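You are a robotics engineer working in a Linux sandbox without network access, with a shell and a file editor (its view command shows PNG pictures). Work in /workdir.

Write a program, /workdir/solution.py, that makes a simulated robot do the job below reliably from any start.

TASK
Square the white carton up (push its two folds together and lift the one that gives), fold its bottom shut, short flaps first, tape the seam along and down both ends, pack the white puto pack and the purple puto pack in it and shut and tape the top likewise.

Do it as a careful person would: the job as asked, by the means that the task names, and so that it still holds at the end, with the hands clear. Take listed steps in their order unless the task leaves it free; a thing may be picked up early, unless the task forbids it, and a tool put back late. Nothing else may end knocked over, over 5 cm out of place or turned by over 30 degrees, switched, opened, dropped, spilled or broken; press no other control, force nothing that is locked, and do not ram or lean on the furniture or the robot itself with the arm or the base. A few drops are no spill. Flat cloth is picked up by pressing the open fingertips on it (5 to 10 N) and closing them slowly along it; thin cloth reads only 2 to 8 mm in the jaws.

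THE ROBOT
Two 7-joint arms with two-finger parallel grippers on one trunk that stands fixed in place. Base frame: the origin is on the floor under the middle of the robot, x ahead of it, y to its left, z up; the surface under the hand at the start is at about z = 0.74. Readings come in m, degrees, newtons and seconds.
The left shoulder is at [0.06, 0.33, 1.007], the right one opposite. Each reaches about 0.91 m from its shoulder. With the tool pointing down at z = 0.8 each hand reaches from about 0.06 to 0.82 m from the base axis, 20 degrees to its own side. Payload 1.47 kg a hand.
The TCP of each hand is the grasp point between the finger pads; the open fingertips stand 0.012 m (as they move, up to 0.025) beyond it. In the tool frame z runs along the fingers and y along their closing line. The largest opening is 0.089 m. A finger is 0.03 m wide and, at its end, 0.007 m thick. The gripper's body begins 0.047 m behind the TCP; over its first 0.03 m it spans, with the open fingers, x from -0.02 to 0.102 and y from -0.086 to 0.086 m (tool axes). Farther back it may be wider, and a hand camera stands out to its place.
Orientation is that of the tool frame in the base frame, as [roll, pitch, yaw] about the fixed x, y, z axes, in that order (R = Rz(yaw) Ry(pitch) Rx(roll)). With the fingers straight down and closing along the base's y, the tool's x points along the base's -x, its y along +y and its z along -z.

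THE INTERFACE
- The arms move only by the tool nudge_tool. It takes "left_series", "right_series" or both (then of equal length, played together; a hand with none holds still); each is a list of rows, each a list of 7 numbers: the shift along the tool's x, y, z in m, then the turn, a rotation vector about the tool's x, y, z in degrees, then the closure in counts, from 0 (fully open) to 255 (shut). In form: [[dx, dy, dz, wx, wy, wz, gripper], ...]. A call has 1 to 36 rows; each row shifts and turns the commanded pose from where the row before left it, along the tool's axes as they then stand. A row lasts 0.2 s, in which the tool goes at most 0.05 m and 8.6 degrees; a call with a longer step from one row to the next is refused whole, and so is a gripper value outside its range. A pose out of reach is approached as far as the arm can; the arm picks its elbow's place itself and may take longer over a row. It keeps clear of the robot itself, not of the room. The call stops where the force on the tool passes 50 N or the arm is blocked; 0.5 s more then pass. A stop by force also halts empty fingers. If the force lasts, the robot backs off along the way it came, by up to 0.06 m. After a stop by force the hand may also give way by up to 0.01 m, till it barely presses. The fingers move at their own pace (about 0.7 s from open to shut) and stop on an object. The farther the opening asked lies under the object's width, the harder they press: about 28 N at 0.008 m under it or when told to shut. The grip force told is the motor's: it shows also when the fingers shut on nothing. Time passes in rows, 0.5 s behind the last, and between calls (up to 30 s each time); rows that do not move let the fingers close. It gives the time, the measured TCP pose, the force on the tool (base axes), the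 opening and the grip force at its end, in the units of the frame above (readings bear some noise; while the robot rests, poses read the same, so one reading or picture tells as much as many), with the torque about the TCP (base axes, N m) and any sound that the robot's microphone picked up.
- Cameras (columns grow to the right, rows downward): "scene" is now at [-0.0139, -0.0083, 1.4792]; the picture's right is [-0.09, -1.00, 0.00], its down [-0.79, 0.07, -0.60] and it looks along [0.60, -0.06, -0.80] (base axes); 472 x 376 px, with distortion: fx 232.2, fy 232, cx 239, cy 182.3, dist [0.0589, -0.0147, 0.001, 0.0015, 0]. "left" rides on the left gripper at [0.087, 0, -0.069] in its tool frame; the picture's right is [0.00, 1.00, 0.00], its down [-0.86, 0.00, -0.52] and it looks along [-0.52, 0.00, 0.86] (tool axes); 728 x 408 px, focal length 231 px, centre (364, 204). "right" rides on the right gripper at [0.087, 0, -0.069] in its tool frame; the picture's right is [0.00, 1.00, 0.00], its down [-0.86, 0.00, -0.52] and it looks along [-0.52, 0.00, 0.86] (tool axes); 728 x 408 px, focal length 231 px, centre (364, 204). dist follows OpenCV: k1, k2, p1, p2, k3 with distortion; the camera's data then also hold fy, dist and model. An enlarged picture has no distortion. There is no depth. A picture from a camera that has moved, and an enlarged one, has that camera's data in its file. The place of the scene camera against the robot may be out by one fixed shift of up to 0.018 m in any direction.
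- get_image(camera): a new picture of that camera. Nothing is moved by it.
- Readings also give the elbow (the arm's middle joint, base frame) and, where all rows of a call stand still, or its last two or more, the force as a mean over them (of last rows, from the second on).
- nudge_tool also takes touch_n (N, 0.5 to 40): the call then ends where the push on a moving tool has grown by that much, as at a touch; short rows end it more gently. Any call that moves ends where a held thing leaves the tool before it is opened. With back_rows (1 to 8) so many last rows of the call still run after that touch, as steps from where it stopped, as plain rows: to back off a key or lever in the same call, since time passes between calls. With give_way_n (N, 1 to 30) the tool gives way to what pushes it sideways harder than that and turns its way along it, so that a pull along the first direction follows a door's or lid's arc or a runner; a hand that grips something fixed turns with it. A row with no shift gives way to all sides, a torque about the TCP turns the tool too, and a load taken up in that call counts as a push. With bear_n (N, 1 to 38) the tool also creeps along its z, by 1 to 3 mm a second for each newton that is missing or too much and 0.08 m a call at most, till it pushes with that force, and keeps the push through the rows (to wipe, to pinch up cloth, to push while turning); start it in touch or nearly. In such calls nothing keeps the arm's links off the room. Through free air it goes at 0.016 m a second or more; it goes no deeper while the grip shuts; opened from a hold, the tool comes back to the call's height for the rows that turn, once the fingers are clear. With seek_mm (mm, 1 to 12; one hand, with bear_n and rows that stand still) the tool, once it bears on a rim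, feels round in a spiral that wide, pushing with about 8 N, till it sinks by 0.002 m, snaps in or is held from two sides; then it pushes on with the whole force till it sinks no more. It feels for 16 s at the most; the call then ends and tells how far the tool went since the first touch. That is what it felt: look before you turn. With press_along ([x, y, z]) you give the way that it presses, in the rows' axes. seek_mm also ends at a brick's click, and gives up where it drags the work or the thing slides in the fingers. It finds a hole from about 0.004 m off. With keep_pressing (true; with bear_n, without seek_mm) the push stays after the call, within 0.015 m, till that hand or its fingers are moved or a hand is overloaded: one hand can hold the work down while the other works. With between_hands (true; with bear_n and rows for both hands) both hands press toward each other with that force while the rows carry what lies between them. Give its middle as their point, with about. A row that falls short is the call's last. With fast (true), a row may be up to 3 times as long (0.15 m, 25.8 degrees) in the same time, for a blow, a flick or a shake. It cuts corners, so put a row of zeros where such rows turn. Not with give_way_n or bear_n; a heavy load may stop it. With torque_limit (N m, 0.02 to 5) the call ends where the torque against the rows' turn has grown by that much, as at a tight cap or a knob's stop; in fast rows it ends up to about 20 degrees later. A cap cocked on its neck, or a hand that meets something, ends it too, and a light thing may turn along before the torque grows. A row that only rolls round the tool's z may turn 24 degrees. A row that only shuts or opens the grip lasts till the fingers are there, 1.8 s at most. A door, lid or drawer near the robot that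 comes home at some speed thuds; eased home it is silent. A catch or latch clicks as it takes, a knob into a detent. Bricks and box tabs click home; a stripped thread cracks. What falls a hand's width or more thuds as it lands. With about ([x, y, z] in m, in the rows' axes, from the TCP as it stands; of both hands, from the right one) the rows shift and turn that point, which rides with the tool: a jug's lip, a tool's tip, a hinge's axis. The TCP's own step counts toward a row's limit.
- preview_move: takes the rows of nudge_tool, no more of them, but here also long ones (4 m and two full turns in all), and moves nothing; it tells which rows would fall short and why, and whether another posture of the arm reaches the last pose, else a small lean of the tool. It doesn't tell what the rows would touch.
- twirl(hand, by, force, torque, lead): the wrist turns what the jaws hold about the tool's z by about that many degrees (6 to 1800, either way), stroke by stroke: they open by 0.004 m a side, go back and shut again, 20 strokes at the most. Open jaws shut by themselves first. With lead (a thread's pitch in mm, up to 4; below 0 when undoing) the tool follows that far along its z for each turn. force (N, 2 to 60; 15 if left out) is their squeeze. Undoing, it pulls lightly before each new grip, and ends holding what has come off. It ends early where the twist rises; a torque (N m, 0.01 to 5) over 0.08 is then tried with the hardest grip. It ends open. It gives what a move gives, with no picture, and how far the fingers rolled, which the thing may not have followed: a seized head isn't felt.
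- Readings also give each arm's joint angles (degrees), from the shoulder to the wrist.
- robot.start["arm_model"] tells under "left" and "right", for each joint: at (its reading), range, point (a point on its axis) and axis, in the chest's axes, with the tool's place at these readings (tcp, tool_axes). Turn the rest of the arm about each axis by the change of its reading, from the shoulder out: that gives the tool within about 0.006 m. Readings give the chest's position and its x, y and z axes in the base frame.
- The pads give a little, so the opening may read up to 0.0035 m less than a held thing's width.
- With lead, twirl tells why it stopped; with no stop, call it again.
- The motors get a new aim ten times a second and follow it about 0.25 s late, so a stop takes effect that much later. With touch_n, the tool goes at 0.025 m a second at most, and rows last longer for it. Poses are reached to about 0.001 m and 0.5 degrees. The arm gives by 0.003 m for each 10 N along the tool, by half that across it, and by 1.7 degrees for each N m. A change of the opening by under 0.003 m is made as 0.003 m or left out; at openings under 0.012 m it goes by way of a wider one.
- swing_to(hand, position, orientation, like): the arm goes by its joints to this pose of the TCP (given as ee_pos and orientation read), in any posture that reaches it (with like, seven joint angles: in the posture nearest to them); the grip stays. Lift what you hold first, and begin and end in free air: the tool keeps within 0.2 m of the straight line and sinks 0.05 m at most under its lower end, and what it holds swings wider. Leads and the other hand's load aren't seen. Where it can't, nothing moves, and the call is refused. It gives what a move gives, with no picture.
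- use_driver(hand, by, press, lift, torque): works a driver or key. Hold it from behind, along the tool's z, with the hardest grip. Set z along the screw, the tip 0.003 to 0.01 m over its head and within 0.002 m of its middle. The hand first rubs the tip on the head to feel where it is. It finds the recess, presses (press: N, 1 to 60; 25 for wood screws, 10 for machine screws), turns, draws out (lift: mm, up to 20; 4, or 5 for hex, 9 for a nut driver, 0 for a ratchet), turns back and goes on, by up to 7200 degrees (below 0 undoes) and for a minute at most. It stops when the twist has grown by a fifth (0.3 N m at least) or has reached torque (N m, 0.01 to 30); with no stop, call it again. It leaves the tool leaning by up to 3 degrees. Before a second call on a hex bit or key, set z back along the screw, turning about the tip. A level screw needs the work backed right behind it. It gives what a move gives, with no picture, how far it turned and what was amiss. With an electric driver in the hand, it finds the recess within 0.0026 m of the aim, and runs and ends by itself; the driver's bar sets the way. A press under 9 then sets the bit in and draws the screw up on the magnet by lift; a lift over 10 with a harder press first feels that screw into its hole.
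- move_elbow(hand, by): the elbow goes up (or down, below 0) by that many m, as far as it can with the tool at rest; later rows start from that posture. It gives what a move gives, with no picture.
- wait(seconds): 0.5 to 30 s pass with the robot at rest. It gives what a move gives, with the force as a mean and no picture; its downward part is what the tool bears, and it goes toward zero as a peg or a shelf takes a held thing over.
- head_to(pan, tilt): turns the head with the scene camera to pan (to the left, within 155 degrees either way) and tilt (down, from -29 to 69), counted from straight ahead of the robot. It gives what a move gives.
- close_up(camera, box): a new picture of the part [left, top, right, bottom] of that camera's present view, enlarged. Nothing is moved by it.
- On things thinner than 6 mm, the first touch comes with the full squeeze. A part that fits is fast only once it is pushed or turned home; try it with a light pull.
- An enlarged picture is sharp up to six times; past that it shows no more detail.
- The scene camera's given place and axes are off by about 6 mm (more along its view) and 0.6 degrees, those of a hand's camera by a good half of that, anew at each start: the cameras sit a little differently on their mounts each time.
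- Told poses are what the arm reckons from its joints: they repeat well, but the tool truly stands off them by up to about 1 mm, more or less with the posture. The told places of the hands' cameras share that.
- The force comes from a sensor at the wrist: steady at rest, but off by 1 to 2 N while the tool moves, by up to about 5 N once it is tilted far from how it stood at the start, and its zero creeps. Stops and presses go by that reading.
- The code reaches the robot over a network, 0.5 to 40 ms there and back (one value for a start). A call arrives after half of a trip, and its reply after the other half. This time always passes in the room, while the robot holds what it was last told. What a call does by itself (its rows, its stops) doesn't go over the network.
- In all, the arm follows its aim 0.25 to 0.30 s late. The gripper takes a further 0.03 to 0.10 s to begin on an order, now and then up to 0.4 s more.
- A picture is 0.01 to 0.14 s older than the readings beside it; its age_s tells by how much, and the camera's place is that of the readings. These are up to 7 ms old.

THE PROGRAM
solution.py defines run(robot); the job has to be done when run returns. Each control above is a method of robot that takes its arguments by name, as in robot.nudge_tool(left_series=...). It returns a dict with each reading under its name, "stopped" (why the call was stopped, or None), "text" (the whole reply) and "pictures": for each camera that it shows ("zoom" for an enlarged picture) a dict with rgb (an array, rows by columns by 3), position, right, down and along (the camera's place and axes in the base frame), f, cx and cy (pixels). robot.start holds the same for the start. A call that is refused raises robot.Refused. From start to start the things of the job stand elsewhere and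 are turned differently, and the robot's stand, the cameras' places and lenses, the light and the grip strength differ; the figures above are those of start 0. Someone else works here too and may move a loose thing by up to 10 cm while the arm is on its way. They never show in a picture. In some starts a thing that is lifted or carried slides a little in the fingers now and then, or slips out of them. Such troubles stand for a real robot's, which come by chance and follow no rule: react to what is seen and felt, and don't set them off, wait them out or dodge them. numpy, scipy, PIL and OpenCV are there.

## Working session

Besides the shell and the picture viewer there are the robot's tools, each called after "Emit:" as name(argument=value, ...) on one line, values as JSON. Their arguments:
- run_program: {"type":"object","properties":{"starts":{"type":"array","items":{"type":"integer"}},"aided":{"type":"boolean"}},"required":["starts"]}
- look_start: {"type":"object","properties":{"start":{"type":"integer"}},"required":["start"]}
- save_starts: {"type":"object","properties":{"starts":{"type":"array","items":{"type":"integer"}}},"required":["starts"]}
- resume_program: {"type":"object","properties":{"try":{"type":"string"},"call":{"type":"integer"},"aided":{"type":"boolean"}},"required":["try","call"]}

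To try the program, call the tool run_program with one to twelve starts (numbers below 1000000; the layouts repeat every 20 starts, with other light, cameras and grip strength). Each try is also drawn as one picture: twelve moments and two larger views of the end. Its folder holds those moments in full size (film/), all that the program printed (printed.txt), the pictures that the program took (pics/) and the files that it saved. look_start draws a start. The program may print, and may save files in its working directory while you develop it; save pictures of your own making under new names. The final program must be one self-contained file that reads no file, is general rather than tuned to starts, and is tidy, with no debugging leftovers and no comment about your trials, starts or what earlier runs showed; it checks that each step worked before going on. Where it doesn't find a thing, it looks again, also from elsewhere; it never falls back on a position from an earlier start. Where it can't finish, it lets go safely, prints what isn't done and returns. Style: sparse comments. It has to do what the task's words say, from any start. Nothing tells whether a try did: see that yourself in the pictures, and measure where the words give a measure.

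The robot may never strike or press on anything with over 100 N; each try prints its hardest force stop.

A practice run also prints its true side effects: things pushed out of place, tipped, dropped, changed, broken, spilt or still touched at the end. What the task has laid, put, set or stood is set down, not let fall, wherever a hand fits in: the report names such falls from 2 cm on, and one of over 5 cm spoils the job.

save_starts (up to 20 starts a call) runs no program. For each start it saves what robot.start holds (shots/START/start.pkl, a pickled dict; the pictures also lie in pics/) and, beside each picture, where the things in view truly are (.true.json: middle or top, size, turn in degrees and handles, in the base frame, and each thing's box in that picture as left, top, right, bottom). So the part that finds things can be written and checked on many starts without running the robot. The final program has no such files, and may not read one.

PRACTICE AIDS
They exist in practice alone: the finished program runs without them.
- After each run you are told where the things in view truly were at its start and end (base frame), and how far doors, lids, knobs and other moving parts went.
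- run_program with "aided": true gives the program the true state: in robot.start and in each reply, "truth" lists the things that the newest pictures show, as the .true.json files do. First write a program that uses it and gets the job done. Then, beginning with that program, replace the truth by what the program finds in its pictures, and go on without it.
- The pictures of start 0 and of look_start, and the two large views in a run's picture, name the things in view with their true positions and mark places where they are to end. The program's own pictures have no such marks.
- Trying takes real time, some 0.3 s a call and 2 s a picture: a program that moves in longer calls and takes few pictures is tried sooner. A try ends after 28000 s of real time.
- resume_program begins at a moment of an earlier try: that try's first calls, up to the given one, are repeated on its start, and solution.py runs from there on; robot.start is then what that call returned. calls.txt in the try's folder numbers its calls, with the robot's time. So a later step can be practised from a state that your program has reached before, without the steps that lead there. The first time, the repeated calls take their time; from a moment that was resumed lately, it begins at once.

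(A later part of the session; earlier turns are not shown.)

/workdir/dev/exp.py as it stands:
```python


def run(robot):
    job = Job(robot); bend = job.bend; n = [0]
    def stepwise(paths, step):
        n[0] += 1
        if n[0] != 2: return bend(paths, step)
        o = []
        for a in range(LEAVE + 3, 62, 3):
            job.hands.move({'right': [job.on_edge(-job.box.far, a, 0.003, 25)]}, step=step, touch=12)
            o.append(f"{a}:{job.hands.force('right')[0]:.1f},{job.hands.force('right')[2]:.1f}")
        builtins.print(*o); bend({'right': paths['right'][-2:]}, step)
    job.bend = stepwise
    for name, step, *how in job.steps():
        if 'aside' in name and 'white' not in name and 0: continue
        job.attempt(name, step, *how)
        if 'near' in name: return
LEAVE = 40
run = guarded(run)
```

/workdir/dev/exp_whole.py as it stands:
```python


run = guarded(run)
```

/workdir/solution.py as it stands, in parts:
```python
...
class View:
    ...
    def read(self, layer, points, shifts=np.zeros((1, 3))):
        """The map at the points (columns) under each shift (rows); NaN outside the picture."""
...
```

```bash
cd /workdir; cat dev/build.sh; cp dev/exp_whole.py dev/exp.py; dev/build.sh final; wc solution.py; python3 -c "import ast;ast.parse(open('solution.py').read())"; diff solution.py dev/final_083.py | head -150
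```

```text
#!/bin/bash
# build.sh: solution.py for practice (with logging and dev/exp.py); build.sh final: without them
cd /workdir; S=dev/src; cat $S/a_motion.py $S/b_see.py $S/b_eyes.py $S/c_job.py > solution.py
[ "$1" = final ] || cat $S/d_log.py dev/exp.py >> solution.py; python3 -m py_compile solution.py
 1489  9307 74934 solution.py
718c718
< END, TAIL = 0.113, 0.046                  # half the seam, and how far the roller goes down each end
---
> END, TAIL = 0.113, 0.043                  # half the seam, and how far the roller goes down each end
740d739
<         self.bias, self.shortfall = np.zeros(3), 0.0
885d883
<         self.carry("upright", self.bench, 0.025)
1012c1010
<     def carry(self, stance, place, slack=0.012):
---
>     def carry(self, stance, place):
1017c1015
<         if not roll and box.near(after, slack) and abs(box.yaw) < 4:
---
>         if not roll and box.near(after, 0.012) and abs(box.yaw) < 4:
1113d1110
<         self.carry(self.box.stance, self.bench, 0.02)
1123c1120
<         self.bend({"right": [edge(a, 0.003) for a in range(5, 41, 5)]}, 0.004)
---
>         self.bend({"right": [edge(a, 0.003) for a in range(5, 31, 5)]}, 0.004)
1125c1122
<         self.bend({"right": [edge(a, 0.003) for a in (45, 50, 60, 70, 80)]}, 0.005)
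---
>         self.bend({"right": [edge(a, 0.003) for a in (36, 42, 50, 60, 70, 80)]}, 0.005)
1130d1126
<         self.carry(self.box.stance, self.bench, 0.025)
1309c1305
<         return box.face + along * box.left + up * Z + self.bias - G @ (ROLLER - grip - self.shortfall * X), G @ axes
---
>         return box.face + along * box.left + up * Z + self.bias - G @ (ROLLER - grip), G @ axes
1345,1347c1341
<         # The first strip begins lower, since the roller's height is unsure until it has felt the flaps.
<         depth = TAIL + 0.007 * (box.stance == "inverted")
<         hands.go("right", self.roller_at(-END - 0.03, -depth, -2))
---
>         hands.go("right", self.roller_at(-END - 0.03, -TAIL, -2))
1349c1343
<         self.roll((-END, -depth, -2, 180, WALL), step=0.004)
---
>         self.roll((-END, -TAIL, -2, 180, WALL), step=0.004)
1353c1347
<         self.bias += 0.005 * Z
---
>         self.bias += 0.003 * Z
1357,1359d1350
<         # What lacked in height lies in the grip on the handle, and so tilts with the gun.
<         lack = np.clip(self.shortfall - self.bias[2], -0.012, 0.012) - self.shortfall
<         self.shortfall, self.bias = self.shortfall + lack, self.bias + lack * Z
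1385,1386c1376,1377
<         self.roll((END - 0.014, 0, 50, 90, TOP))
<         hands.go("right", self.pressing(END - 0.003, 0, 50, 90, TOP), self.roller_at(END + 0.018, 0.011, 50), step=0.005)
---
>         self.roll((END - 0.003, 0, 50, 90, TOP))
>         hands.go("right", self.roller_at(END + 0.018, 0.011, 50), step=0.005)
1388c1379
<         for up in (-0.005, -0.013, -0.022):
---
>         for up in (-0.003, -0.011, -0.02):
1393c1384
<         self.roll((END, -0.034, 50, 0, WALL))
---
>         self.roll((END, -0.032, 50, 0, WALL))
```

Emit:
run_program(starts=[102,103,104,105,106,107,108,109,110,111,112,113])

```text
start 102: the program ran to its end; ended at 932 s after 542 calls; force stops 0; side effects: none; picture: runs/087_start102/film.png
truly, at the start (base frame, m): white carton middle [0.415, -0.238, 0.741], turned -117.0 degrees; white puto pack middle [0.467, -0.045, 0.762], turned -7.0 degrees; white carton inside top [0.375, -0.218, 0.818], turned -117.0 degrees; purple puto pack middle [0.381, 0.123, 0.762], turned 143.0 degrees; white carton back top flap middle [0.424, -0.412, 0.75], turned to 0.0 degrees (shut 90.0, open 0.0); white carton front top flap middle [0.493, -0.279, 0.741], turned to 0.0 degrees (shut 90.0, open 0.0); white carton left top flap middle [0.506, -0.246, 0.748], turned to 0.0 degrees (shut 90.0, open 0.0); white carton back wall middle [0.346, -0.372, 0.75], turned to 178.0 degrees (shut 90.0, open 0.0); white carton left wall middle [0.431, -0.207, 0.748], turned to 2.0 degrees (shut 90.0, open 0.0); red tape gun middle [0.48, -0.55, 0.769], turned 9.0 degrees; white carton back bottom flap middle [0.268, -0.331, 0.75], turned to 0.0 degrees (shut 90.0, open 0.0); carton leaflet middle [0.715, -0.232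, 0.873], turned -88.0 degrees; white carton front bottom flap middle [0.337, -0.198, 0.741], turned to 0.0 degrees (shut 90.0, open 0.0); white carton left bottom flap middle [0.356, -0.168, 0.748], turned to 0.0 degrees (shut 90.0, open 0.0); steamer cloth middle [0.772, 0.215, 0.767], its own corners [[0.694, 0.268, 0.743], [0.661, 0.164, 0.742], [0.806, 0.144, 0.74], [0.8, 0.353, 0.787]], 25% lying open
truly, at the end (base frame, m): white carton middle [0.489, -0.152, 0.791], turned -91.0 degrees; red tape gun middle [0.48, -0.549, 0.769], turned 8.0 degrees; white carton left top flap middle [0.413, -0.078, 0.838], turned to 89.9 degrees (shut 90.0, open 0.0); white carton left wall middle [0.413, -0.04, 0.791], turned to 89.8 degrees (shut 90.0, open 0.0); white carton back top flap middle [0.373, -0.151, 0.841], turned to 90.1 degrees (shut 90.0, open 0.0); white carton front top flap middle [0.451, -0.152, 0.841], turned to 90.3 degrees (shut 90.0, open 0.0); white carton back wall middle [0.335, -0.151, 0.791], turned to 90.2 degrees (shut 90.0, open 0.0); white carton right wall middle [0.41, -0.263, 0.791], turned to 89.8 degrees (shut 90.0, open 0.0); white carton right top flap middle [0.411, -0.225, 0.838], turned to 90.0 degrees (shut 90.0, open 0.0)
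truly, parts that move: white carton back top flap turns from 90 (shut) to 0 (open) degrees: 0 at the start, -3 to 90.3 on the way, 90.1 at the end; white carton front top flap turns from 90 (shut) to 0 (open) degrees: 0 at the start, -1.6 to 90.3 on the way, 90.3 at the end; white carton left top flap turns from 90 (shut) to 0 (open) degrees: 0 at the start, 0 to 113.9 on the way, 89.9 at the end; white carton back wall turns from 90 (shut) to 0 (open) degrees: 178 at the start, 45.1 to 178 on the way, 90.2 at the end; white carton left wall turns from 90 (shut) to 0 (open) degrees: 2 at the start, 2 to 134.9 on the way, 89.8 at the end; white carton back bottom flap turns from 90 (shut) to 0 (open) degrees: 0 at the start, 0 to 90.3 on the way, 90 at the end; white carton front bottom flap turns from 90 (shut) to 0 (open) degrees: 0 at the start, 0 to 90.3 on the way, 90 at the end; white carton left bottom flap turns from 90 (shut) to 0 (open) degrees: 0 at the start, 0 to 114.8 on the way, 89.7 at the end
tape the top: the tape gun isn't seen in the hand
backing off: the tape gun isn't seen in the hand
backing off: the tape gun isn't seen in the hand
The carton is squared, packed, shut and taped.

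start 103: the program ran to its end; ended at 834 s after 490 calls; force stops 0; side effects: none; picture: runs/087_start103/film.png
truly, at the start (base frame, m): white carton middle [0.366, -0.015, 0.741], turned -90.0 degrees; white puto pack middle [0.424, 0.156, 0.762], turned 0.0 degrees; white carton inside top [0.321, -0.015, 0.818], turned -90.0 degrees; purple puto pack middle [0.381, 0.318, 0.762], turned 57.0 degrees; white carton back top flap middle [0.454, -0.165, 0.75], turned to 0.0 degrees (shut 90.0, open 0.0); white carton front top flap middle [0.454, -0.015, 0.741], turned to 0.0 degrees (shut 90.0, open 0.0); white carton left top flap middle [0.451, 0.02, 0.748], turned to 0.0 degrees (shut 90.0, open 0.0); white carton back wall middle [0.366, -0.165, 0.75], turned to 178.0 degrees (shut 90.0, open 0.0); white carton left wall middle [0.366, 0.02, 0.748], turned to 2.0 degrees (shut 90.0, open 0.0); white carton back bottom flap middle [0.278, -0.165, 0.75], turned to 0.0 degrees (shut 90.0, open 0.0); white carton front bottom flap middle [0.278, -0.015, 0.741], turned to 0.0 degrees (shut 90.0, open 0.0); white carton left bottom flap middle [0.281, 0.02, 0.748], turned to 0.0 degrees (shut 90.0, open 0.0); carton leaflet middle [0.735, -0.09, 0.873], turned -90.0 degrees; red tape gun middle [0.39, -0.416, 0.769], turned 10.0 degrees
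truly, at the end (base frame, m): white carton middle [0.49, -0.16, 0.791], turned -90.0 degrees; white carton right top flap middle [0.414, -0.234, 0.838], turned to 89.9 degrees (shut 90.0, open 0.0); red tape gun middle [0.39, -0.416, 0.769], turned 9.0 degrees; white carton left top flap middle [0.413, -0.087, 0.838], turned to 89.9 degrees (shut 90.0, open 0.0); white carton right wall middle [0.414, -0.272, 0.791], turned to 89.9 degrees (shut 90.0, open 0.0); white carton left wall middle [0.413, -0.049, 0.791], turned to 89.9 degrees (shut 90.0, open 0.0); white carton back top flap middle [0.375, -0.16, 0.841], turned to 90.1 degrees (shut 90.0, open 0.0); white carton front top flap middle [0.452, -0.16, 0.841], turned to 90.2 degrees (shut 90.0, open 0.0); white carton back wall middle [0.337, -0.161, 0.791], turned to 90.1 degrees (shut 90.0, open 0.0)
truly, parts that move: white carton back top flap turns from 90 (shut) to 0 (open) degrees: 0 at the start, -2.9 to 90.3 on the way, 90.1 at the end; white carton front top flap turns from 90 (shut) to 0 (open) degrees: 0 at the start, -1.6 to 90.3 on the way, 90.2 at the end; white carton left top flap turns from 90 (shut) to 0 (open) degrees: 0 at the start, 0 to 114.8 on the way, 89.9 at the end; white carton back wall turns from 90 (shut) to 0 (open) degrees: 178 at the start, 45.3 to 178 on the way, 90.1 at the end; white carton left wall turns from 90 (shut) to 0 (open) degrees: 2 at the start, 2 to 134.7 on the way, 89.9 at the end; white carton back bottom flap turns from 90 (shut) to 0 (open) degrees: 0 at the start, 0 to 90.3 on the way, 90 at the end; white carton front bottom flap turns from 90 (shut) to 0 (open) degrees: 0 at the start, 0 to 90.3 on the way, 90 at the end; white carton left bottom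 flap turns from 90 (shut) to 0 (open) degrees: 0 at the start, 0 to 118.6 on the way, 89.7 at the end
The carton is squared, packed, shut and taped.

start 104: the program ran to its end; ended at 828 s after 489 calls; force stops 0; side effects: none; picture: runs/087_start104/film.png
truly, at the start (base frame, m): white carton middle [0.501, -0.062, 0.741], turned -114.0 degrees; white puto pack middle [0.546, 0.198, 0.762], turned 14.0 degrees; white carton inside top [0.461, -0.044, 0.818], turned -114.0 degrees; purple puto pack middle [0.474, 0.312, 0.762], turned 10.0 degrees; white carton back wall middle [0.442, -0.2, 0.75], turned to 178.0 degrees (shut 90.0, open 0.0); white carton back bottom flap middle [0.361, -0.164, 0.75], turned to 0.0 degrees (shut 90.0, open 0.0); white carton left wall middle [0.515, -0.03, 0.748], turned to 2.0 degrees (shut 90.0, open 0.0); white carton front bottom flap middle [0.421, -0.027, 0.741], turned to 0.0 degrees (shut 90.0, open 0.0); white carton left bottom flap middle [0.438, 0.004, 0.748], turned to 0.0 degrees (shut 90.0, open 0.0); white carton back top flap middle [0.522, -0.235, 0.75], turned to 0.0 degrees (shut 90.0, open 0.0); white carton front top flap middle [0.582, -0.097, 0.741], turned to 0.0 degrees (shut 90.0, open 0.0); white carton left top flap middle [0.593, -0.064, 0.748], turned to 0.0 degrees (shut 90.0, open 0.0); steamer cloth middle [0.872, 0.415, 0.767], its own corners [[0.795, 0.468, 0.743], [0.761, 0.363, 0.742], [0.906, 0.343, 0.74], [0.9, 0.553, 0.787]], 25% lying open; red tape gun middle [0.54, -0.434, 0.769], turned 27.0 degrees
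truly, at the end (base frame, m): white carton middle [0.526, -0.159, 0.791], turned -90.0 degrees; red tape gun middle [0.544, -0.439, 0.769], turned 26.0 degrees; white carton left top flap middle [0.449, -0.085, 0.838], turned to 89.9 degrees (shut 90.0, open 0.0); white carton right top flap middle [0.449, -0.232, 0.838], turned to 89.9 degrees (shut 90.0, open 0.0); white carton right wall middle [0.449, -0.27, 0.791], turned to 89.9 degrees (shut 90.0, open 0.0); white carton left wall middle [0.449, -0.047, 0.791], turned to 89.9 degrees (shut 90.0, open 0.0); white carton front top flap middle [0.488, -0.159, 0.841], turned to 90.2 degrees (shut 90.0, open 0.0); white carton back top flap middle [0.411, -0.159, 0.841], turned to 90.1 degrees (shut 90.0, open 0.0); white carton back wall middle [0.373, -0.159, 0.791], turned to 90.1 degrees (shut 90.0, open 0.0)
truly, parts that move: white carton back wall turns from 90 (shut) to 0 (open) degrees: 178 at the start, 45.3 to 178 on the way, 90.1 at the end; white carton back bottom flap turns from 90 (shut) to 0 (open) degrees: 0 at the start, 0 to 90.3 on the way, 90 at the end; white carton left wall turns from 90 (shut) to 0 (open) degrees: 2 at the start, 2 to 134.7 on the way, 89.9 at the end; white carton front bottom flap turns from 90 (shut) to 0 (open) degrees: 0 at the start, 0 to 90.3 on the way, 90 at the end; white carton left bottom flap turns from 90 (shut) to 0 (open) degrees: 0 at the start, 0 to 114.6 on the way, 89.7 at the end; white carton back top flap turns from 90 (shut) to 0 (open) degrees: 0 at the start, -2.7 to 90.3 on the way, 90.1 at the end; white carton front top flap turns from 90 (shut) to 0 (open) degrees: 0 at the start, -1.4 to 90.3 on the way, 90.2 at the end; white carton left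 top flap turns from 90 (shut) to 0 (open) degrees: 0 at the start, 0 to 113.2 on the way, 89.9 at the end
The carton is squared, packed, shut and taped.

start 105: the program ran to its end; ended at 856 s after 493 calls; force stops 0; side effects: none; picture: runs/087_start105/film.png
truly, at the start (base frame, m): white carton middle [0.361, -0.173, 0.741], turned -100.0 degrees; white puto pack middle [0.523, 0.027, 0.762], turned -173.0 degrees; white carton inside top [0.317, -0.165, 0.818], turned -100.0 degrees; purple puto pack middle [0.358, 0.167, 0.762], turned -153.0 degrees; white carton back top flap middle [0.423, -0.335, 0.75], turned to 0.0 degrees (shut 90.0, open 0.0); white carton back wall middle [0.336, -0.32, 0.75], turned to 178.0 degrees (shut 90.0, open 0.0); white carton front top flap middle [0.448, -0.188, 0.741], turned to 0.0 degrees (shut 90.0, open 0.0); white carton left top flap middle [0.451, -0.153, 0.748], turned to 0.0 degrees (shut 90.0, open 0.0); red tape gun middle [0.472, -0.606, 0.769], turned 22.0 degrees; white carton back bottom flap middle [0.249, -0.306, 0.75], turned to 0.0 degrees (shut 90.0, open 0.0); white carton left wall middle [0.367, -0.138, 0.748], turned to 2.0 degrees (shut 90.0, open 0.0); white carton front bottom flap middle [0.275, -0.158, 0.741], turned to 0.0 degrees (shut 90.0, open 0.0); carton leaflet middle [0.747, -0.157, 0.873], turned -89.0 degrees; white carton left bottom flap middle [0.284, -0.124, 0.748], turned to 0.0 degrees (shut 90.0, open 0.0); steamer cloth middle [0.772, 0.265, 0.767], its own corners [[0.694, 0.318, 0.743], [0.661, 0.214, 0.742], [0.806, 0.194, 0.74], [0.8, 0.403, 0.787]], 25% lying open
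truly, at the end (base frame, m): white carton middle [0.488, -0.161, 0.791], turned -90.0 degrees; red tape gun middle [0.47, -0.609, 0.769], turned 22.0 degrees; white carton left top flap middle [0.411, -0.088, 0.838], turned to 89.9 degrees (shut 90.0, open 0.0); white carton left wall middle [0.411, -0.05, 0.791], turned to 89.9 degrees (shut 90.0, open 0.0); white carton back top flap middle [0.373, -0.161, 0.841], turned to 90.1 degrees (shut 90.0, open 0.0); white carton front top flap middle [0.45, -0.161, 0.841], turned to 90.3 degrees (shut 90.0, open 0.0); white carton back wall middle [0.335, -0.161, 0.791], turned to 90.1 degrees (shut 90.0, open 0.0); white carton right top flap middle [0.412, -0.235, 0.838], turned to 89.9 degrees (shut 90.0, open 0.0); white carton right wall middle [0.412, -0.273, 0.791], turned to 89.9 degrees (shut 90.0, open 0.0)
truly, parts that move: white carton back top flap turns from 90 (shut) to 0 (open) degrees: 0 at the start, -2.8 to 90.3 on the way, 90.1 at the end; white carton back wall turns from 90 (shut) to 0 (open) degrees: 178 at the start, 45 to 178 on the way, 90.1 at the end; white carton front top flap turns from 90 (shut) to 0 (open) degrees: 0 at the start, -1.7 to 90.3 on the way, 90.3 at the end; white carton left top flap turns from 90 (shut) to 0 (open) degrees: 0 at the start, 0 to 114.3 on the way, 89.9 at the end; white carton back bottom flap turns from 90 (shut) to 0 (open) degrees: 0 at the start, 0 to 90.3 on the way, 90 at the end; white carton left wall turns from 90 (shut) to 0 (open) degrees: 2 at the start, 2 to 135 on the way, 89.9 at the end; white carton front bottom flap turns from 90 (shut) to 0 (open) degrees: 0 at the start, 0 to 90.3 on the way, 90 at the end; white carton left bottom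 flap turns from 90 (shut) to 0 (open) degrees: 0 at the start, 0 to 115.4 on the way, 89.7 at the end
The carton is squared, packed, shut and taped.

start 106: the program ran to its end; ended at 827 s after 492 calls; force stops 0; side effects: none; picture: runs/087_start106/film.png
truly, at the start (base frame, m): white carton middle [0.516, -0.015, 0.741], turned -90.0 degrees; white puto pack middle [0.546, 0.17, 0.762], turned -2.0 degrees; white carton inside top [0.471, -0.015, 0.818], turned -90.0 degrees; purple puto pack middle [0.616, 0.321, 0.762], turned -161.0 degrees; white carton back bottom flap middle [0.428, -0.165, 0.75], turned to 0.0 degrees (shut 90.0, open 0.0); white carton front bottom flap middle [0.428, -0.015, 0.741], turned to 0.0 degrees (shut 90.0, open 0.0); white carton back wall middle [0.516, -0.165, 0.75], turned to 178.0 degrees (shut 90.0, open 0.0); white carton left bottom flap middle [0.431, 0.02, 0.748], turned to 0.0 degrees (shut 90.0, open 0.0); white carton left wall middle [0.516, 0.02, 0.748], turned to 2.0 degrees (shut 90.0, open 0.0); white carton back top flap middle [0.604, -0.165, 0.75], turned to 0.0 degrees (shut 90.0, open 0.0); white carton front top flap middle [0.604, -0.015, 0.741], turned to 0.0 degrees (shut 90.0, open 0.0); white carton left top flap middle [0.601, 0.02, 0.748], turned to 0.0 degrees (shut 90.0, open 0.0); red tape gun middle [0.54, -0.416, 0.769], turned 10.0 degrees
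truly, at the end (base frame, m): white carton middle [0.576, -0.161, 0.791], turned -90.0 degrees; white carton right top flap middle [0.5, -0.235, 0.838], turned to 90.0 degrees (shut 90.0, open 0.0); red tape gun middle [0.543, -0.416, 0.769], turned 10.0 degrees; white carton right wall middle [0.499, -0.273, 0.791], turned to 89.9 degrees (shut 90.0, open 0.0); white carton left top flap middle [0.5, -0.088, 0.838], turned to 90.0 degrees (shut 90.0, open 0.0); white carton left wall middle [0.5, -0.05, 0.791], turned to 89.9 degrees (shut 90.0, open 0.0); white carton front top flap middle [0.538, -0.161, 0.841], turned to 90.3 degrees (shut 90.0, open 0.0); white carton back top flap middle [0.461, -0.161, 0.841], turned to 90.1 degrees (shut 90.0, open 0.0); white carton back wall middle [0.423, -0.161, 0.791], turned to 90.1 degrees (shut 90.0, open 0.0)
truly, parts that move: white carton back bottom flap turns from 90 (shut) to 0 (open) degrees: 0 at the start, 0 to 90.3 on the way, 90 at the end; white carton front bottom flap turns from 90 (shut) to 0 (open) degrees: 0 at the start, 0 to 90.3 on the way, 90 at the end; white carton back wall turns from 90 (shut) to 0 (open) degrees: 178 at the start, 45.5 to 178 on the way, 90.1 at the end; white carton left bottom flap turns from 90 (shut) to 0 (open) degrees: 0 at the start, 0 to 121.7 on the way, 89.7 at the end; white carton left wall turns from 90 (shut) to 0 (open) degrees: 2 at the start, 2 to 134.5 on the way, 89.9 at the end; white carton back top flap turns from 90 (shut) to 0 (open) degrees: 0 at the start, -2.8 to 90.3 on the way, 90.1 at the end; white carton front top flap turns from 90 (shut) to 0 (open) degrees: 0 at the start, -1.7 to 90.3 on the way, 90.3 at the end; white carton left top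 flap turns from 90 (shut) to 0 (open) degrees: 0 at the start, 0 to 113.5 on the way, 90 at the end
The carton is squared, packed, shut and taped.

start 107: the program ran to its end; ended at 830 s after 490 calls; force stops 0; side effects: none; picture: runs/087_start107/film.png
truly, at the start (base frame, m): white carton middle [0.537, -0.046, 0.741], turned -103.0 degrees; white puto pack middle [0.481, 0.16, 0.762], turned 176.0 degrees; white carton inside top [0.494, -0.035, 0.818], turned -103.0 degrees; purple puto pack middle [0.483, 0.319, 0.762], turned -67.0 degrees; white carton front bottom flap middle [0.452, -0.025, 0.741], turned to 0.0 degrees (shut 90.0, open 0.0); white carton back bottom flap middle [0.417, -0.171, 0.75], turned to 0.0 degrees (shut 90.0, open 0.0); white carton left bottom flap middle [0.463, 0.008, 0.748], turned to 0.0 degrees (shut 90.0, open 0.0); white carton back wall middle [0.503, -0.192, 0.75], turned to 178.0 degrees (shut 90.0, open 0.0); white carton left wall middle [0.545, -0.012, 0.748], turned to 2.0 degrees (shut 90.0, open 0.0); white carton front top flap middle [0.623, -0.066, 0.741], turned to 0.0 degrees (shut 90.0, open 0.0); white carton back top flap middle [0.588, -0.212, 0.75], turned to 0.0 degrees (shut 90.0, open 0.0); white carton left top flap middle [0.627, -0.031, 0.748], turned to 0.0 degrees (shut 90.0, open 0.0); carton leaflet middle [0.835, 0.035, 0.873], turned -92.0 degrees
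truly, at the end (base frame, m): white carton middle [0.579, -0.16, 0.791], turned -90.0 degrees; red tape gun middle [0.58, -0.462, 0.769], turned 15.0 degrees; white carton left top flap middle [0.502, -0.086, 0.838], turned to 90.0 degrees (shut 90.0, open 0.0); white carton right top flap middle [0.502, -0.233, 0.838], turned to 90.0 degrees (shut 90.0, open 0.0); white carton left wall middle [0.502, -0.048, 0.791], turned to 89.8 degrees (shut 90.0, open 0.0); white carton right wall middle [0.502, -0.271, 0.791], turned to 89.8 degrees (shut 90.0, open 0.0); white carton back top flap middle [0.464, -0.16, 0.841], turned to 90.1 degrees (shut 90.0, open 0.0); white carton front top flap middle [0.541, -0.16, 0.841], turned to 90.3 degrees (shut 90.0, open 0.0); white carton back wall middle [0.426, -0.16, 0.791], turned to 90.2 degrees (shut 90.0, open 0.0); carton leaflet middle [0.835, 0.035, 0.873], turned -92.0 degrees
truly, parts that move: white carton front bottom flap turns from 90 (shut) to 0 (open) degrees: 0 at the start, 0 to 90.3 on the way, 90 at the end; white carton back bottom flap turns from 90 (shut) to 0 (open) degrees: 0 at the start, 0 to 90.3 on the way, 90 at the end; white carton left bottom flap turns from 90 (shut) to 0 (open) degrees: 0 at the start, 0 to 113.9 on the way, 89.7 at the end; white carton back wall turns from 90 (shut) to 0 (open) degrees: 178 at the start, 45.1 to 178 on the way, 90.2 at the end; white carton left wall turns from 90 (shut) to 0 (open) degrees: 2 at the start, 2 to 134.9 on the way, 89.8 at the end; white carton front top flap turns from 90 (shut) to 0 (open) degrees: 0 at the start, -2 to 90.3 on the way, 90.3 at the end; white carton back top flap turns from 90 (shut) to 0 (open) degrees: 0 at the start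, -3.1 to 90.3 on the way, 90.1 at the end; white carton left top flap turns from 90 (shut) to 0 (open) degrees: 0 at the start, 0 to 114.7 on the way, 90 at the end
The carton is squared, packed, shut and taped.

start 108: the program ran to its end; ended at 846 s after 494 calls; force stops 0; side effects: none; picture: runs/087_start108/film.png
truly, at the start (base frame, m): white carton middle [0.47, -0.127, 0.741], turned -65.0 degrees; white puto pack middle [0.543, 0.059, 0.762], turned -7.0 degrees; white carton inside top [0.429, -0.146, 0.818], turned -65.0 degrees; purple puto pack middle [0.456, 0.2, 0.762], turned 15.0 degrees; white carton front bottom flap middle [0.39, -0.165, 0.741], turned to 0.0 degrees (shut 90.0, open 0.0); white carton back bottom flap middle [0.453, -0.3, 0.75], turned to 0.0 degrees (shut 90.0, open 0.0); white carton left bottom flap middle [0.378, -0.131, 0.748], turned to 0.0 degrees (shut 90.0, open 0.0); white carton back wall middle [0.533, -0.263, 0.75], turned to 178.0 degrees (shut 90.0, open 0.0); white carton left wall middle [0.455, -0.096, 0.748], turned to 2.0 degrees (shut 90.0, open 0.0); white carton front top flap middle [0.549, -0.09, 0.741], turned to 0.0 degrees (shut 90.0, open 0.0); white carton left top flap middle [0.532, -0.06, 0.748], turned to 0.0 degrees (shut 90.0, open 0.0); white carton back top flap middle [0.613, -0.226, 0.75], turned to 0.0 degrees (shut 90.0, open 0.0); red tape gun middle [0.481, -0.487, 0.769], turned -3.0 degrees
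truly, at the end (base frame, m): white carton middle [0.558, -0.16, 0.791], turned -90.0 degrees; red tape gun middle [0.482, -0.489, 0.769], turned -2.0 degrees; white carton left top flap middle [0.481, -0.086, 0.838], turned to 89.9 degrees (shut 90.0, open 0.0); white carton left wall middle [0.481, -0.048, 0.791], turned to 89.9 degrees (shut 90.0, open 0.0); white carton right top flap middle [0.482, -0.234, 0.838], turned to 89.9 degrees (shut 90.0, open 0.0); white carton right wall middle [0.481, -0.272, 0.791], turned to 89.9 degrees (shut 90.0, open 0.0); white carton back top flap middle [0.443, -0.16, 0.841], turned to 90.1 degrees (shut 90.0, open 0.0); white carton front top flap middle [0.52, -0.16, 0.841], turned to 90.3 degrees (shut 90.0, open 0.0); white carton back wall middle [0.405, -0.16, 0.791], turned to 90.1 degrees (shut 90.0, open 0.0)
truly, parts that move: white carton front bottom flap turns from 90 (shut) to 0 (open) degrees: 0 at the start, 0 to 90.3 on the way, 90 at the end; white carton back bottom flap turns from 90 (shut) to 0 (open) degrees: 0 at the start, 0 to 90.3 on the way, 90 at the end; white carton left bottom flap turns from 90 (shut) to 0 (open) degrees: 0 at the start, 0 to 122.2 on the way, 89.7 at the end; white carton back wall turns from 90 (shut) to 0 (open) degrees: 178 at the start, 45 to 178 on the way, 90.1 at the end; white carton left wall turns from 90 (shut) to 0 (open) degrees: 2 at the start, 2 to 135 on the way, 89.9 at the end; white carton front top flap turns from 90 (shut) to 0 (open) degrees: 0 at the start, -1.5 to 90.3 on the way, 90.3 at the end; white carton left top flap turns from 90 (shut) to 0 (open) degrees: 0 at the start, 0 to 114.5 on the way, 89.9 at the end; white carton back top flap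 turns from 90 (shut) to 0 (open) degrees: 0 at the start, -2.5 to 90.3 on the way, 90.1 at the end
tape the bottom: stopped (right hand): the held thing left the tool; the commanded pose is now the measured one
The carton is squared, packed, shut and taped.

start 109: the program ran to its end; ended at 854 s after 491 calls; force stops 0; side effects: none; picture: runs/087_start109/film.png
truly, at the start (base frame, m): white carton middle [0.582, -0.168, 0.741], turned -84.0 degrees; white puto pack middle [0.572, 0.013, 0.762], turned -11.0 degrees; white carton inside top [0.537, -0.173, 0.818], turned -84.0 degrees; purple puto pack middle [0.514, 0.165, 0.762], turned 20.0 degrees; white carton front bottom flap middle [0.494, -0.178, 0.741], turned to 0.0 degrees (shut 90.0, open 0.0); white carton left bottom flap middle [0.494, -0.143, 0.748], turned to 0.0 degrees (shut 90.0, open 0.0); white carton back bottom flap middle [0.511, -0.327, 0.75], turned to 0.0 degrees (shut 90.0, open 0.0); white carton left wall middle [0.578, -0.133, 0.748], turned to 2.0 degrees (shut 90.0, open 0.0); white carton back wall middle [0.598, -0.317, 0.75], turned to 178.0 degrees (shut 90.0, open 0.0); white carton left top flap middle [0.662, -0.124, 0.748], turned to 0.0 degrees (shut 90.0, open 0.0); white carton front top flap middle [0.669, -0.159, 0.741], turned to 0.0 degrees (shut 90.0, open 0.0); white carton back top flap middle [0.686, -0.307, 0.75], turned to 0.0 degrees (shut 90.0, open 0.0)
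truly, at the end (base frame, m): white carton middle [0.58, -0.162, 0.791], turned -90.0 degrees; red tape gun middle [0.618, -0.564, 0.769], turned -6.0 degrees; white carton left top flap middle [0.503, -0.088, 0.838], turned to 90.0 degrees (shut 90.0, open 0.0); white carton left wall middle [0.503, -0.05, 0.791], turned to 89.9 degrees (shut 90.0, open 0.0); white carton back top flap middle [0.465, -0.162, 0.841], turned to 90.1 degrees (shut 90.0, open 0.0); white carton front top flap middle [0.542, -0.162, 0.841], turned to 90.3 degrees (shut 90.0, open 0.0); white carton back wall middle [0.427, -0.162, 0.791], turned to 90.1 degrees (shut 90.0, open 0.0); white carton right wall middle [0.503, -0.273, 0.791], turned to 89.9 degrees (shut 90.0, open 0.0); white carton right top flap middle [0.503, -0.235, 0.838], turned to 90.0 degrees (shut 90.0, open 0.0)
truly, parts that move: white carton front bottom flap turns from 90 (shut) to 0 (open) degrees: 0 at the start, 0 to 90.3 on the way, 90 at the end; white carton left bottom flap turns from 90 (shut) to 0 (open) degrees: 0 at the start, 0 to 113.4 on the way, 89.7 at the end; white carton back bottom flap turns from 90 (shut) to 0 (open) degrees: 0 at the start, -0.4 to 90.3 on the way, 90 at the end; white carton left wall turns from 90 (shut) to 0 (open) degrees: 2 at the start, 2 to 134.7 on the way, 89.9 at the end; white carton back wall turns from 90 (shut) to 0 (open) degrees: 178 at the start, 45.3 to 178 on the way, 90.1 at the end; white carton left top flap turns from 90 (shut) to 0 (open) degrees: 0 at the start, 0 to 114 on the way, 90 at the end; white carton front top flap turns from 90 (shut) to 0 (open) degrees: 0 at the start, -1.5 to 90.3 on the way, 90.3 at the end; white carton back top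 flap turns from 90 (shut) to 0 (open) degrees: 0 at the start, -3.1 to 90.3 on the way, 90.1 at the end
The carton is squared, packed, shut and taped.

start 110: the program ran to its end; ended at 830 s after 489 calls; force stops 0; side effects: none; picture: runs/087_start110/film.png
truly, at the start (base frame, m): white carton middle [0.562, -0.033, 0.741], turned -106.0 degrees; white puto pack middle [0.542, 0.16, 0.762], turned 176.0 degrees; white carton inside top [0.519, -0.02, 0.818], turned -106.0 degrees; purple puto pack middle [0.613, 0.264, 0.762], turned 13.0 degrees; white carton back bottom flap middle [0.436, -0.152, 0.75], turned to 0.0 degrees (shut 90.0, open 0.0); white carton back wall middle [0.52, -0.177, 0.75], turned to 178.0 degrees (shut 90.0, open 0.0); white carton back top flap middle [0.605, -0.201, 0.75], turned to 0.0 degrees (shut 90.0, open 0.0); white carton front bottom flap middle [0.478, -0.008, 0.741], turned to 0.0 degrees (shut 90.0, open 0.0); white carton left bottom flap middle [0.491, 0.024, 0.748], turned to 0.0 degrees (shut 90.0, open 0.0); white carton left wall middle [0.572, 0.001, 0.748], turned to 2.0 degrees (shut 90.0, open 0.0); white carton front top flap middle [0.647, -0.057, 0.741], turned to 0.0 degrees (shut 90.0, open 0.0); red tape gun middle [0.547, -0.409, 0.769], turned -3.0 degrees; white carton left top flap middle [0.653, -0.023, 0.748], turned to 0.0 degrees (shut 90.0, open 0.0)
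truly, at the end (base frame, m): white carton middle [0.579, -0.16, 0.791], turned -90.0 degrees; white carton right top flap middle [0.502, -0.233, 0.838], turned to 90.0 degrees (shut 90.0, open 0.0); red tape gun middle [0.548, -0.41, 0.769], turned -3.0 degrees; white carton right wall middle [0.502, -0.271, 0.791], turned to 89.8 degrees (shut 90.0, open 0.0); white carton left top flap middle [0.503, -0.086, 0.838], turned to 90.0 degrees (shut 90.0, open 0.0); white carton left wall middle [0.503, -0.048, 0.791], turned to 89.8 degrees (shut 90.0, open 0.0); white carton front top flap middle [0.541, -0.16, 0.841], turned to 90.3 degrees (shut 90.0, open 0.0); white carton back top flap middle [0.464, -0.159, 0.841], turned to 90.1 degrees (shut 90.0, open 0.0); white carton back wall middle [0.426, -0.159, 0.791], turned to 90.2 degrees (shut 90.0, open 0.0)
truly, parts that move: white carton back bottom flap turns from 90 (shut) to 0 (open) degrees: 0 at the start, 0 to 90.3 on the way, 90 at the end; white carton back wall turns from 90 (shut) to 0 (open) degrees: 178 at the start, 45.3 to 178 on the way, 90.2 at the end; white carton back top flap turns from 90 (shut) to 0 (open) degrees: 0 at the start, -3.3 to 90.3 on the way, 90.1 at the end; white carton front bottom flap turns from 90 (shut) to 0 (open) degrees: 0 at the start, 0 to 90.3 on the way, 90 at the end; white carton left bottom flap turns from 90 (shut) to 0 (open) degrees: 0 at the start, 0 to 116.1 on the way, 89.7 at the end; white carton left wall turns from 90 (shut) to 0 (open) degrees: 2 at the start, 2 to 134.7 on the way, 89.8 at the end; white carton front top flap turns from 90 (shut) to 0 (open) degrees: 0 at the start, -1.5 to 90.3 on the way, 90.3 at the end; white carton left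 top flap turns from 90 (shut) to 0 (open) degrees: 0 at the start, 0 to 114.2 on the way, 90 at the end
The carton is squared, packed, shut and taped.

start 111: the program ran to its end; ended at 847 s after 497 calls; force stops 0; side effects: none; picture: runs/087_start111/film.png
truly, at the start (base frame, m): white carton middle [0.395, -0.126, 0.741], turned -111.0 degrees; white puto pack middle [0.432, 0.076, 0.762], turned 158.0 degrees; white carton inside top [0.353, -0.11, 0.818], turned -111.0 degrees; purple puto pack middle [0.459, 0.221, 0.762], turned 163.0 degrees; carton leaflet middle [0.712, -0.129, 0.873], turned -74.0 degrees; white carton back top flap middle [0.423, -0.298, 0.75], turned to 0.0 degrees (shut 90.0, open 0.0); white carton front top flap middle [0.477, -0.158, 0.741], turned to 0.0 degrees (shut 90.0, open 0.0); white carton left top flap middle [0.486, -0.124, 0.748], turned to 0.0 degrees (shut 90.0, open 0.0); white carton back wall middle [0.341, -0.266, 0.75], turned to 178.0 degrees (shut 90.0, open 0.0); white carton left wall middle [0.407, -0.094, 0.748], turned to 2.0 degrees (shut 90.0, open 0.0); red tape gun middle [0.492, -0.549, 0.769], turned 20.0 degrees; white carton back bottom flap middle [0.259, -0.234, 0.75], turned to 0.0 degrees (shut 90.0, open 0.0); white carton front bottom flap middle [0.313, -0.095, 0.741], turned to 0.0 degrees (shut 90.0, open 0.0); white carton left bottom flap middle [0.329, -0.063, 0.748], turned to 0.0 degrees (shut 90.0, open 0.0); steamer cloth middle [0.722, 0.315, 0.767], its own corners [[0.644, 0.368, 0.743], [0.611, 0.264, 0.742], [0.756, 0.244, 0.74], [0.75, 0.453, 0.787]], 25% lying open
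truly, at the end (base frame, m): white carton middle [0.49, -0.161, 0.791], turned -90.0 degrees; red tape gun middle [0.494, -0.546, 0.769], turned 20.0 degrees; white carton left top flap middle [0.413, -0.087, 0.838], turned to 89.9 degrees (shut 90.0, open 0.0); white carton left wall middle [0.413, -0.049, 0.791], turned to 89.9 degrees (shut 90.0, open 0.0); white carton back top flap middle [0.375, -0.161, 0.841], turned to 90.1 degrees (shut 90.0, open 0.0); white carton front top flap middle [0.452, -0.161, 0.841], turned to 90.2 degrees (shut 90.0, open 0.0); white carton right top flap middle [0.414, -0.234, 0.838], turned to 89.9 degrees (shut 90.0, open 0.0); white carton right wall middle [0.414, -0.272, 0.791], turned to 89.9 degrees (shut 90.0, open 0.0); white carton back wall middle [0.337, -0.161, 0.791], turned to 90.1 degrees (shut 90.0, open 0.0)
truly, parts that move: white carton back top flap turns from 90 (shut) to 0 (open) degrees: 0 at the start, -3.2 to 90.3 on the way, 90.1 at the end; white carton front top flap turns from 90 (shut) to 0 (open) degrees: 0 at the start, -2 to 90.3 on the way, 90.2 at the end; white carton left top flap turns from 90 (shut) to 0 (open) degrees: 0 at the start, 0 to 112.4 on the way, 89.9 at the end; white carton back wall turns from 90 (shut) to 0 (open) degrees: 178 at the start, 45.1 to 178 on the way, 90.1 at the end; white carton left wall turns from 90 (shut) to 0 (open) degrees: 2 at the start, 2 to 134.9 on the way, 89.9 at the end; white carton back bottom flap turns from 90 (shut) to 0 (open) degrees: 0 at the start, 0 to 90.3 on the way, 90 at the end; white carton front bottom flap turns from 90 (shut) to 0 (open) degrees: 0 at the start, 0 to 90.3 on the way, 90 at the end; white carton left bottom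 flap turns from 90 (shut) to 0 (open) degrees: 0 at the start, 0 to 108.8 on the way, 89.7 at the end
tape the top: the tape gun isn't seen in the hand
backing off: the tape gun isn't seen in the hand
backing off: the tape gun isn't seen in the hand
The carton is squared, packed, shut and taped.

start 112: the program ran to its end; ended at 837 s after 492 calls; force stops 0; side effects: none; picture: runs/087_start112/film.png
truly, at the start (base frame, m): white carton middle [0.404, -0.139, 0.741], turned -100.0 degrees; white puto pack middle [0.425, 0.05, 0.762], turned -3.0 degrees; white carton inside top [0.36, -0.131, 0.818], turned -100.0 degrees; purple puto pack middle [0.471, 0.225, 0.762], turned 129.0 degrees; carton leaflet middle [0.71, -0.187, 0.873], turned -92.0 degrees; white carton back top flap middle [0.464, -0.302, 0.75], turned to 0.0 degrees (shut 90.0, open 0.0); white carton front top flap middle [0.49, -0.154, 0.741], turned to 0.0 degrees (shut 90.0, open 0.0); white carton left top flap middle [0.493, -0.119, 0.748], turned to 0.0 degrees (shut 90.0, open 0.0); white carton back wall middle [0.377, -0.286, 0.75], turned to 178.0 degrees (shut 90.0, open 0.0); white carton left wall middle [0.41, -0.104, 0.748], turned to 2.0 degrees (shut 90.0, open 0.0); white carton back bottom flap middle [0.291, -0.271, 0.75], turned to 0.0 degrees (shut 90.0, open 0.0); red tape gun middle [0.504, -0.55, 0.769], turned 29.0 degrees; white carton front bottom flap middle [0.317, -0.123, 0.741], turned to 0.0 degrees (shut 90.0, open 0.0); white carton left bottom flap middle [0.327, -0.089, 0.748], turned to 0.0 degrees (shut 90.0, open 0.0)
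truly, at the end (base frame, m): white carton middle [0.488, -0.16, 0.791], turned -90.0 degrees; red tape gun middle [0.504, -0.553, 0.769], turned 27.0 degrees; white carton left top flap middle [0.412, -0.086, 0.838], turned to 89.9 degrees (shut 90.0, open 0.0); white carton left wall middle [0.412, -0.048, 0.791], turned to 89.9 degrees (shut 90.0, open 0.0); white carton back top flap middle [0.373, -0.16, 0.841], turned to 90.1 degrees (shut 90.0, open 0.0); white carton front top flap middle [0.45, -0.16, 0.841], turned to 90.2 degrees (shut 90.0, open 0.0); white carton right top flap middle [0.411, -0.233, 0.838], turned to 89.9 degrees (shut 90.0, open 0.0); white carton right wall middle [0.411, -0.271, 0.791], turned to 89.9 degrees (shut 90.0, open 0.0); white carton back wall middle [0.335, -0.159, 0.791], turned to 90.1 degrees (shut 90.0, open 0.0)
truly, parts that move: white carton back top flap turns from 90 (shut) to 0 (open) degrees: 0 at the start, -2.9 to 90.3 on the way, 90.1 at the end; white carton front top flap turns from 90 (shut) to 0 (open) degrees: 0 at the start, -1.8 to 90.3 on the way, 90.2 at the end; white carton left top flap turns from 90 (shut) to 0 (open) degrees: 0 at the start, 0 to 112.7 on the way, 89.9 at the end; white carton back wall turns from 90 (shut) to 0 (open) degrees: 178 at the start, 45.4 to 178 on the way, 90.1 at the end; white carton left wall turns from 90 (shut) to 0 (open) degrees: 2 at the start, 2 to 134.6 on the way, 89.9 at the end; white carton back bottom flap turns from 90 (shut) to 0 (open) degrees: 0 at the start, 0 to 90.3 on the way, 90 at the end; white carton front bottom flap turns from 90 (shut) to 0 (open) degrees: 0 at the start, 0 to 90.3 on the way, 90 at the end; white carton left bottom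 flap turns from 90 (shut) to 0 (open) degrees: 0 at the start, 0 to 115.5 on the way, 89.7 at the end
The carton is squared, packed, shut and taped.

start 113: the program ran to its end; ended at 838 s after 488 calls; force stops 0; side effects: none; picture: runs/087_start113/film.png
truly, at the start (base frame, m): white carton middle [0.435, -0.069, 0.741], turned -117.0 degrees; white puto pack middle [0.494, 0.134, 0.762], turned -14.0 degrees; white carton inside top [0.395, -0.049, 0.818], turned -117.0 degrees; purple puto pack middle [0.536, 0.291, 0.762], turned -27.0 degrees; white carton back wall middle [0.368, -0.203, 0.75], turned to 178.0 degrees (shut 90.0, open 0.0); white carton front top flap middle [0.514, -0.108, 0.741], turned to 0.0 degrees (shut 90.0, open 0.0); white carton back top flap middle [0.447, -0.242, 0.75], turned to 0.0 degrees (shut 90.0, open 0.0); white carton left wall middle [0.451, -0.038, 0.748], turned to 2.0 degrees (shut 90.0, open 0.0); white carton left top flap middle [0.526, -0.075, 0.748], turned to 0.0 degrees (shut 90.0, open 0.0); white carton front bottom flap middle [0.356, -0.03, 0.741], turned to 0.0 degrees (shut 90.0, open 0.0); white carton back bottom flap middle [0.289, -0.164, 0.75], turned to 0.0 degrees (shut 90.0, open 0.0); white carton left bottom flap middle [0.375, 0.0, 0.748], turned to 0.0 degrees (shut 90.0, open 0.0); red tape gun middle [0.497, -0.4, 0.769], turned 14.0 degrees; carton leaflet middle [0.823, -0.116, 0.873], turned -105.0 degrees
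truly, at the end (base frame, m): white carton middle [0.489, -0.16, 0.791], turned -90.0 degrees; white carton right top flap middle [0.413, -0.234, 0.838], turned to 89.9 degrees (shut 90.0, open 0.0); red tape gun middle [0.497, -0.397, 0.769], turned 13.0 degrees; white carton right wall middle [0.413, -0.272, 0.791], turned to 89.9 degrees (shut 90.0, open 0.0); white carton left top flap middle [0.412, -0.087, 0.838], turned to 89.9 degrees (shut 90.0, open 0.0); white carton front top flap middle [0.451, -0.16, 0.841], turned to 90.2 degrees (shut 90.0, open 0.0); white carton left wall middle [0.412, -0.049, 0.791], turned to 89.9 degrees (shut 90.0, open 0.0); white carton back top flap middle [0.374, -0.161, 0.841], turned to 90.1 degrees (shut 90.0, open 0.0); white carton back wall middle [0.336, -0.161, 0.791], turned to 90.1 degrees (shut 90.0, open 0.0)
truly, parts that move: white carton back wall turns from 90 (shut) to 0 (open) degrees: 178 at the start, 45.1 to 178 on the way, 90.1 at the end; white carton front top flap turns from 90 (shut) to 0 (open) degrees: 0 at the start, -1.6 to 90.3 on the way, 90.2 at the end; white carton back top flap turns from 90 (shut) to 0 (open) degrees: 0 at the start, -3 to 90.3 on the way, 90.1 at the end; white carton left wall turns from 90 (shut) to 0 (open) degrees: 2 at the start, 2 to 134.9 on the way, 89.9 at the end; white carton left top flap turns from 90 (shut) to 0 (open) degrees: 0 at the start, 0 to 112.1 on the way, 89.9 at the end; white carton front bottom flap turns from 90 (shut) to 0 (open) degrees: 0 at the start, 0 to 90.3 on the way, 90 at the end; white carton back bottom flap turns from 90 (shut) to 0 (open) degrees: 0 at the start, 0 to 90.3 on the way, 90 at the end; white carton left bottom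 flap turns from 90 (shut) to 0 (open) degrees: 0 at the start, 0 to 106.9 on the way, 89.7 at the end
The carton is squared, packed, shut and taped.
```

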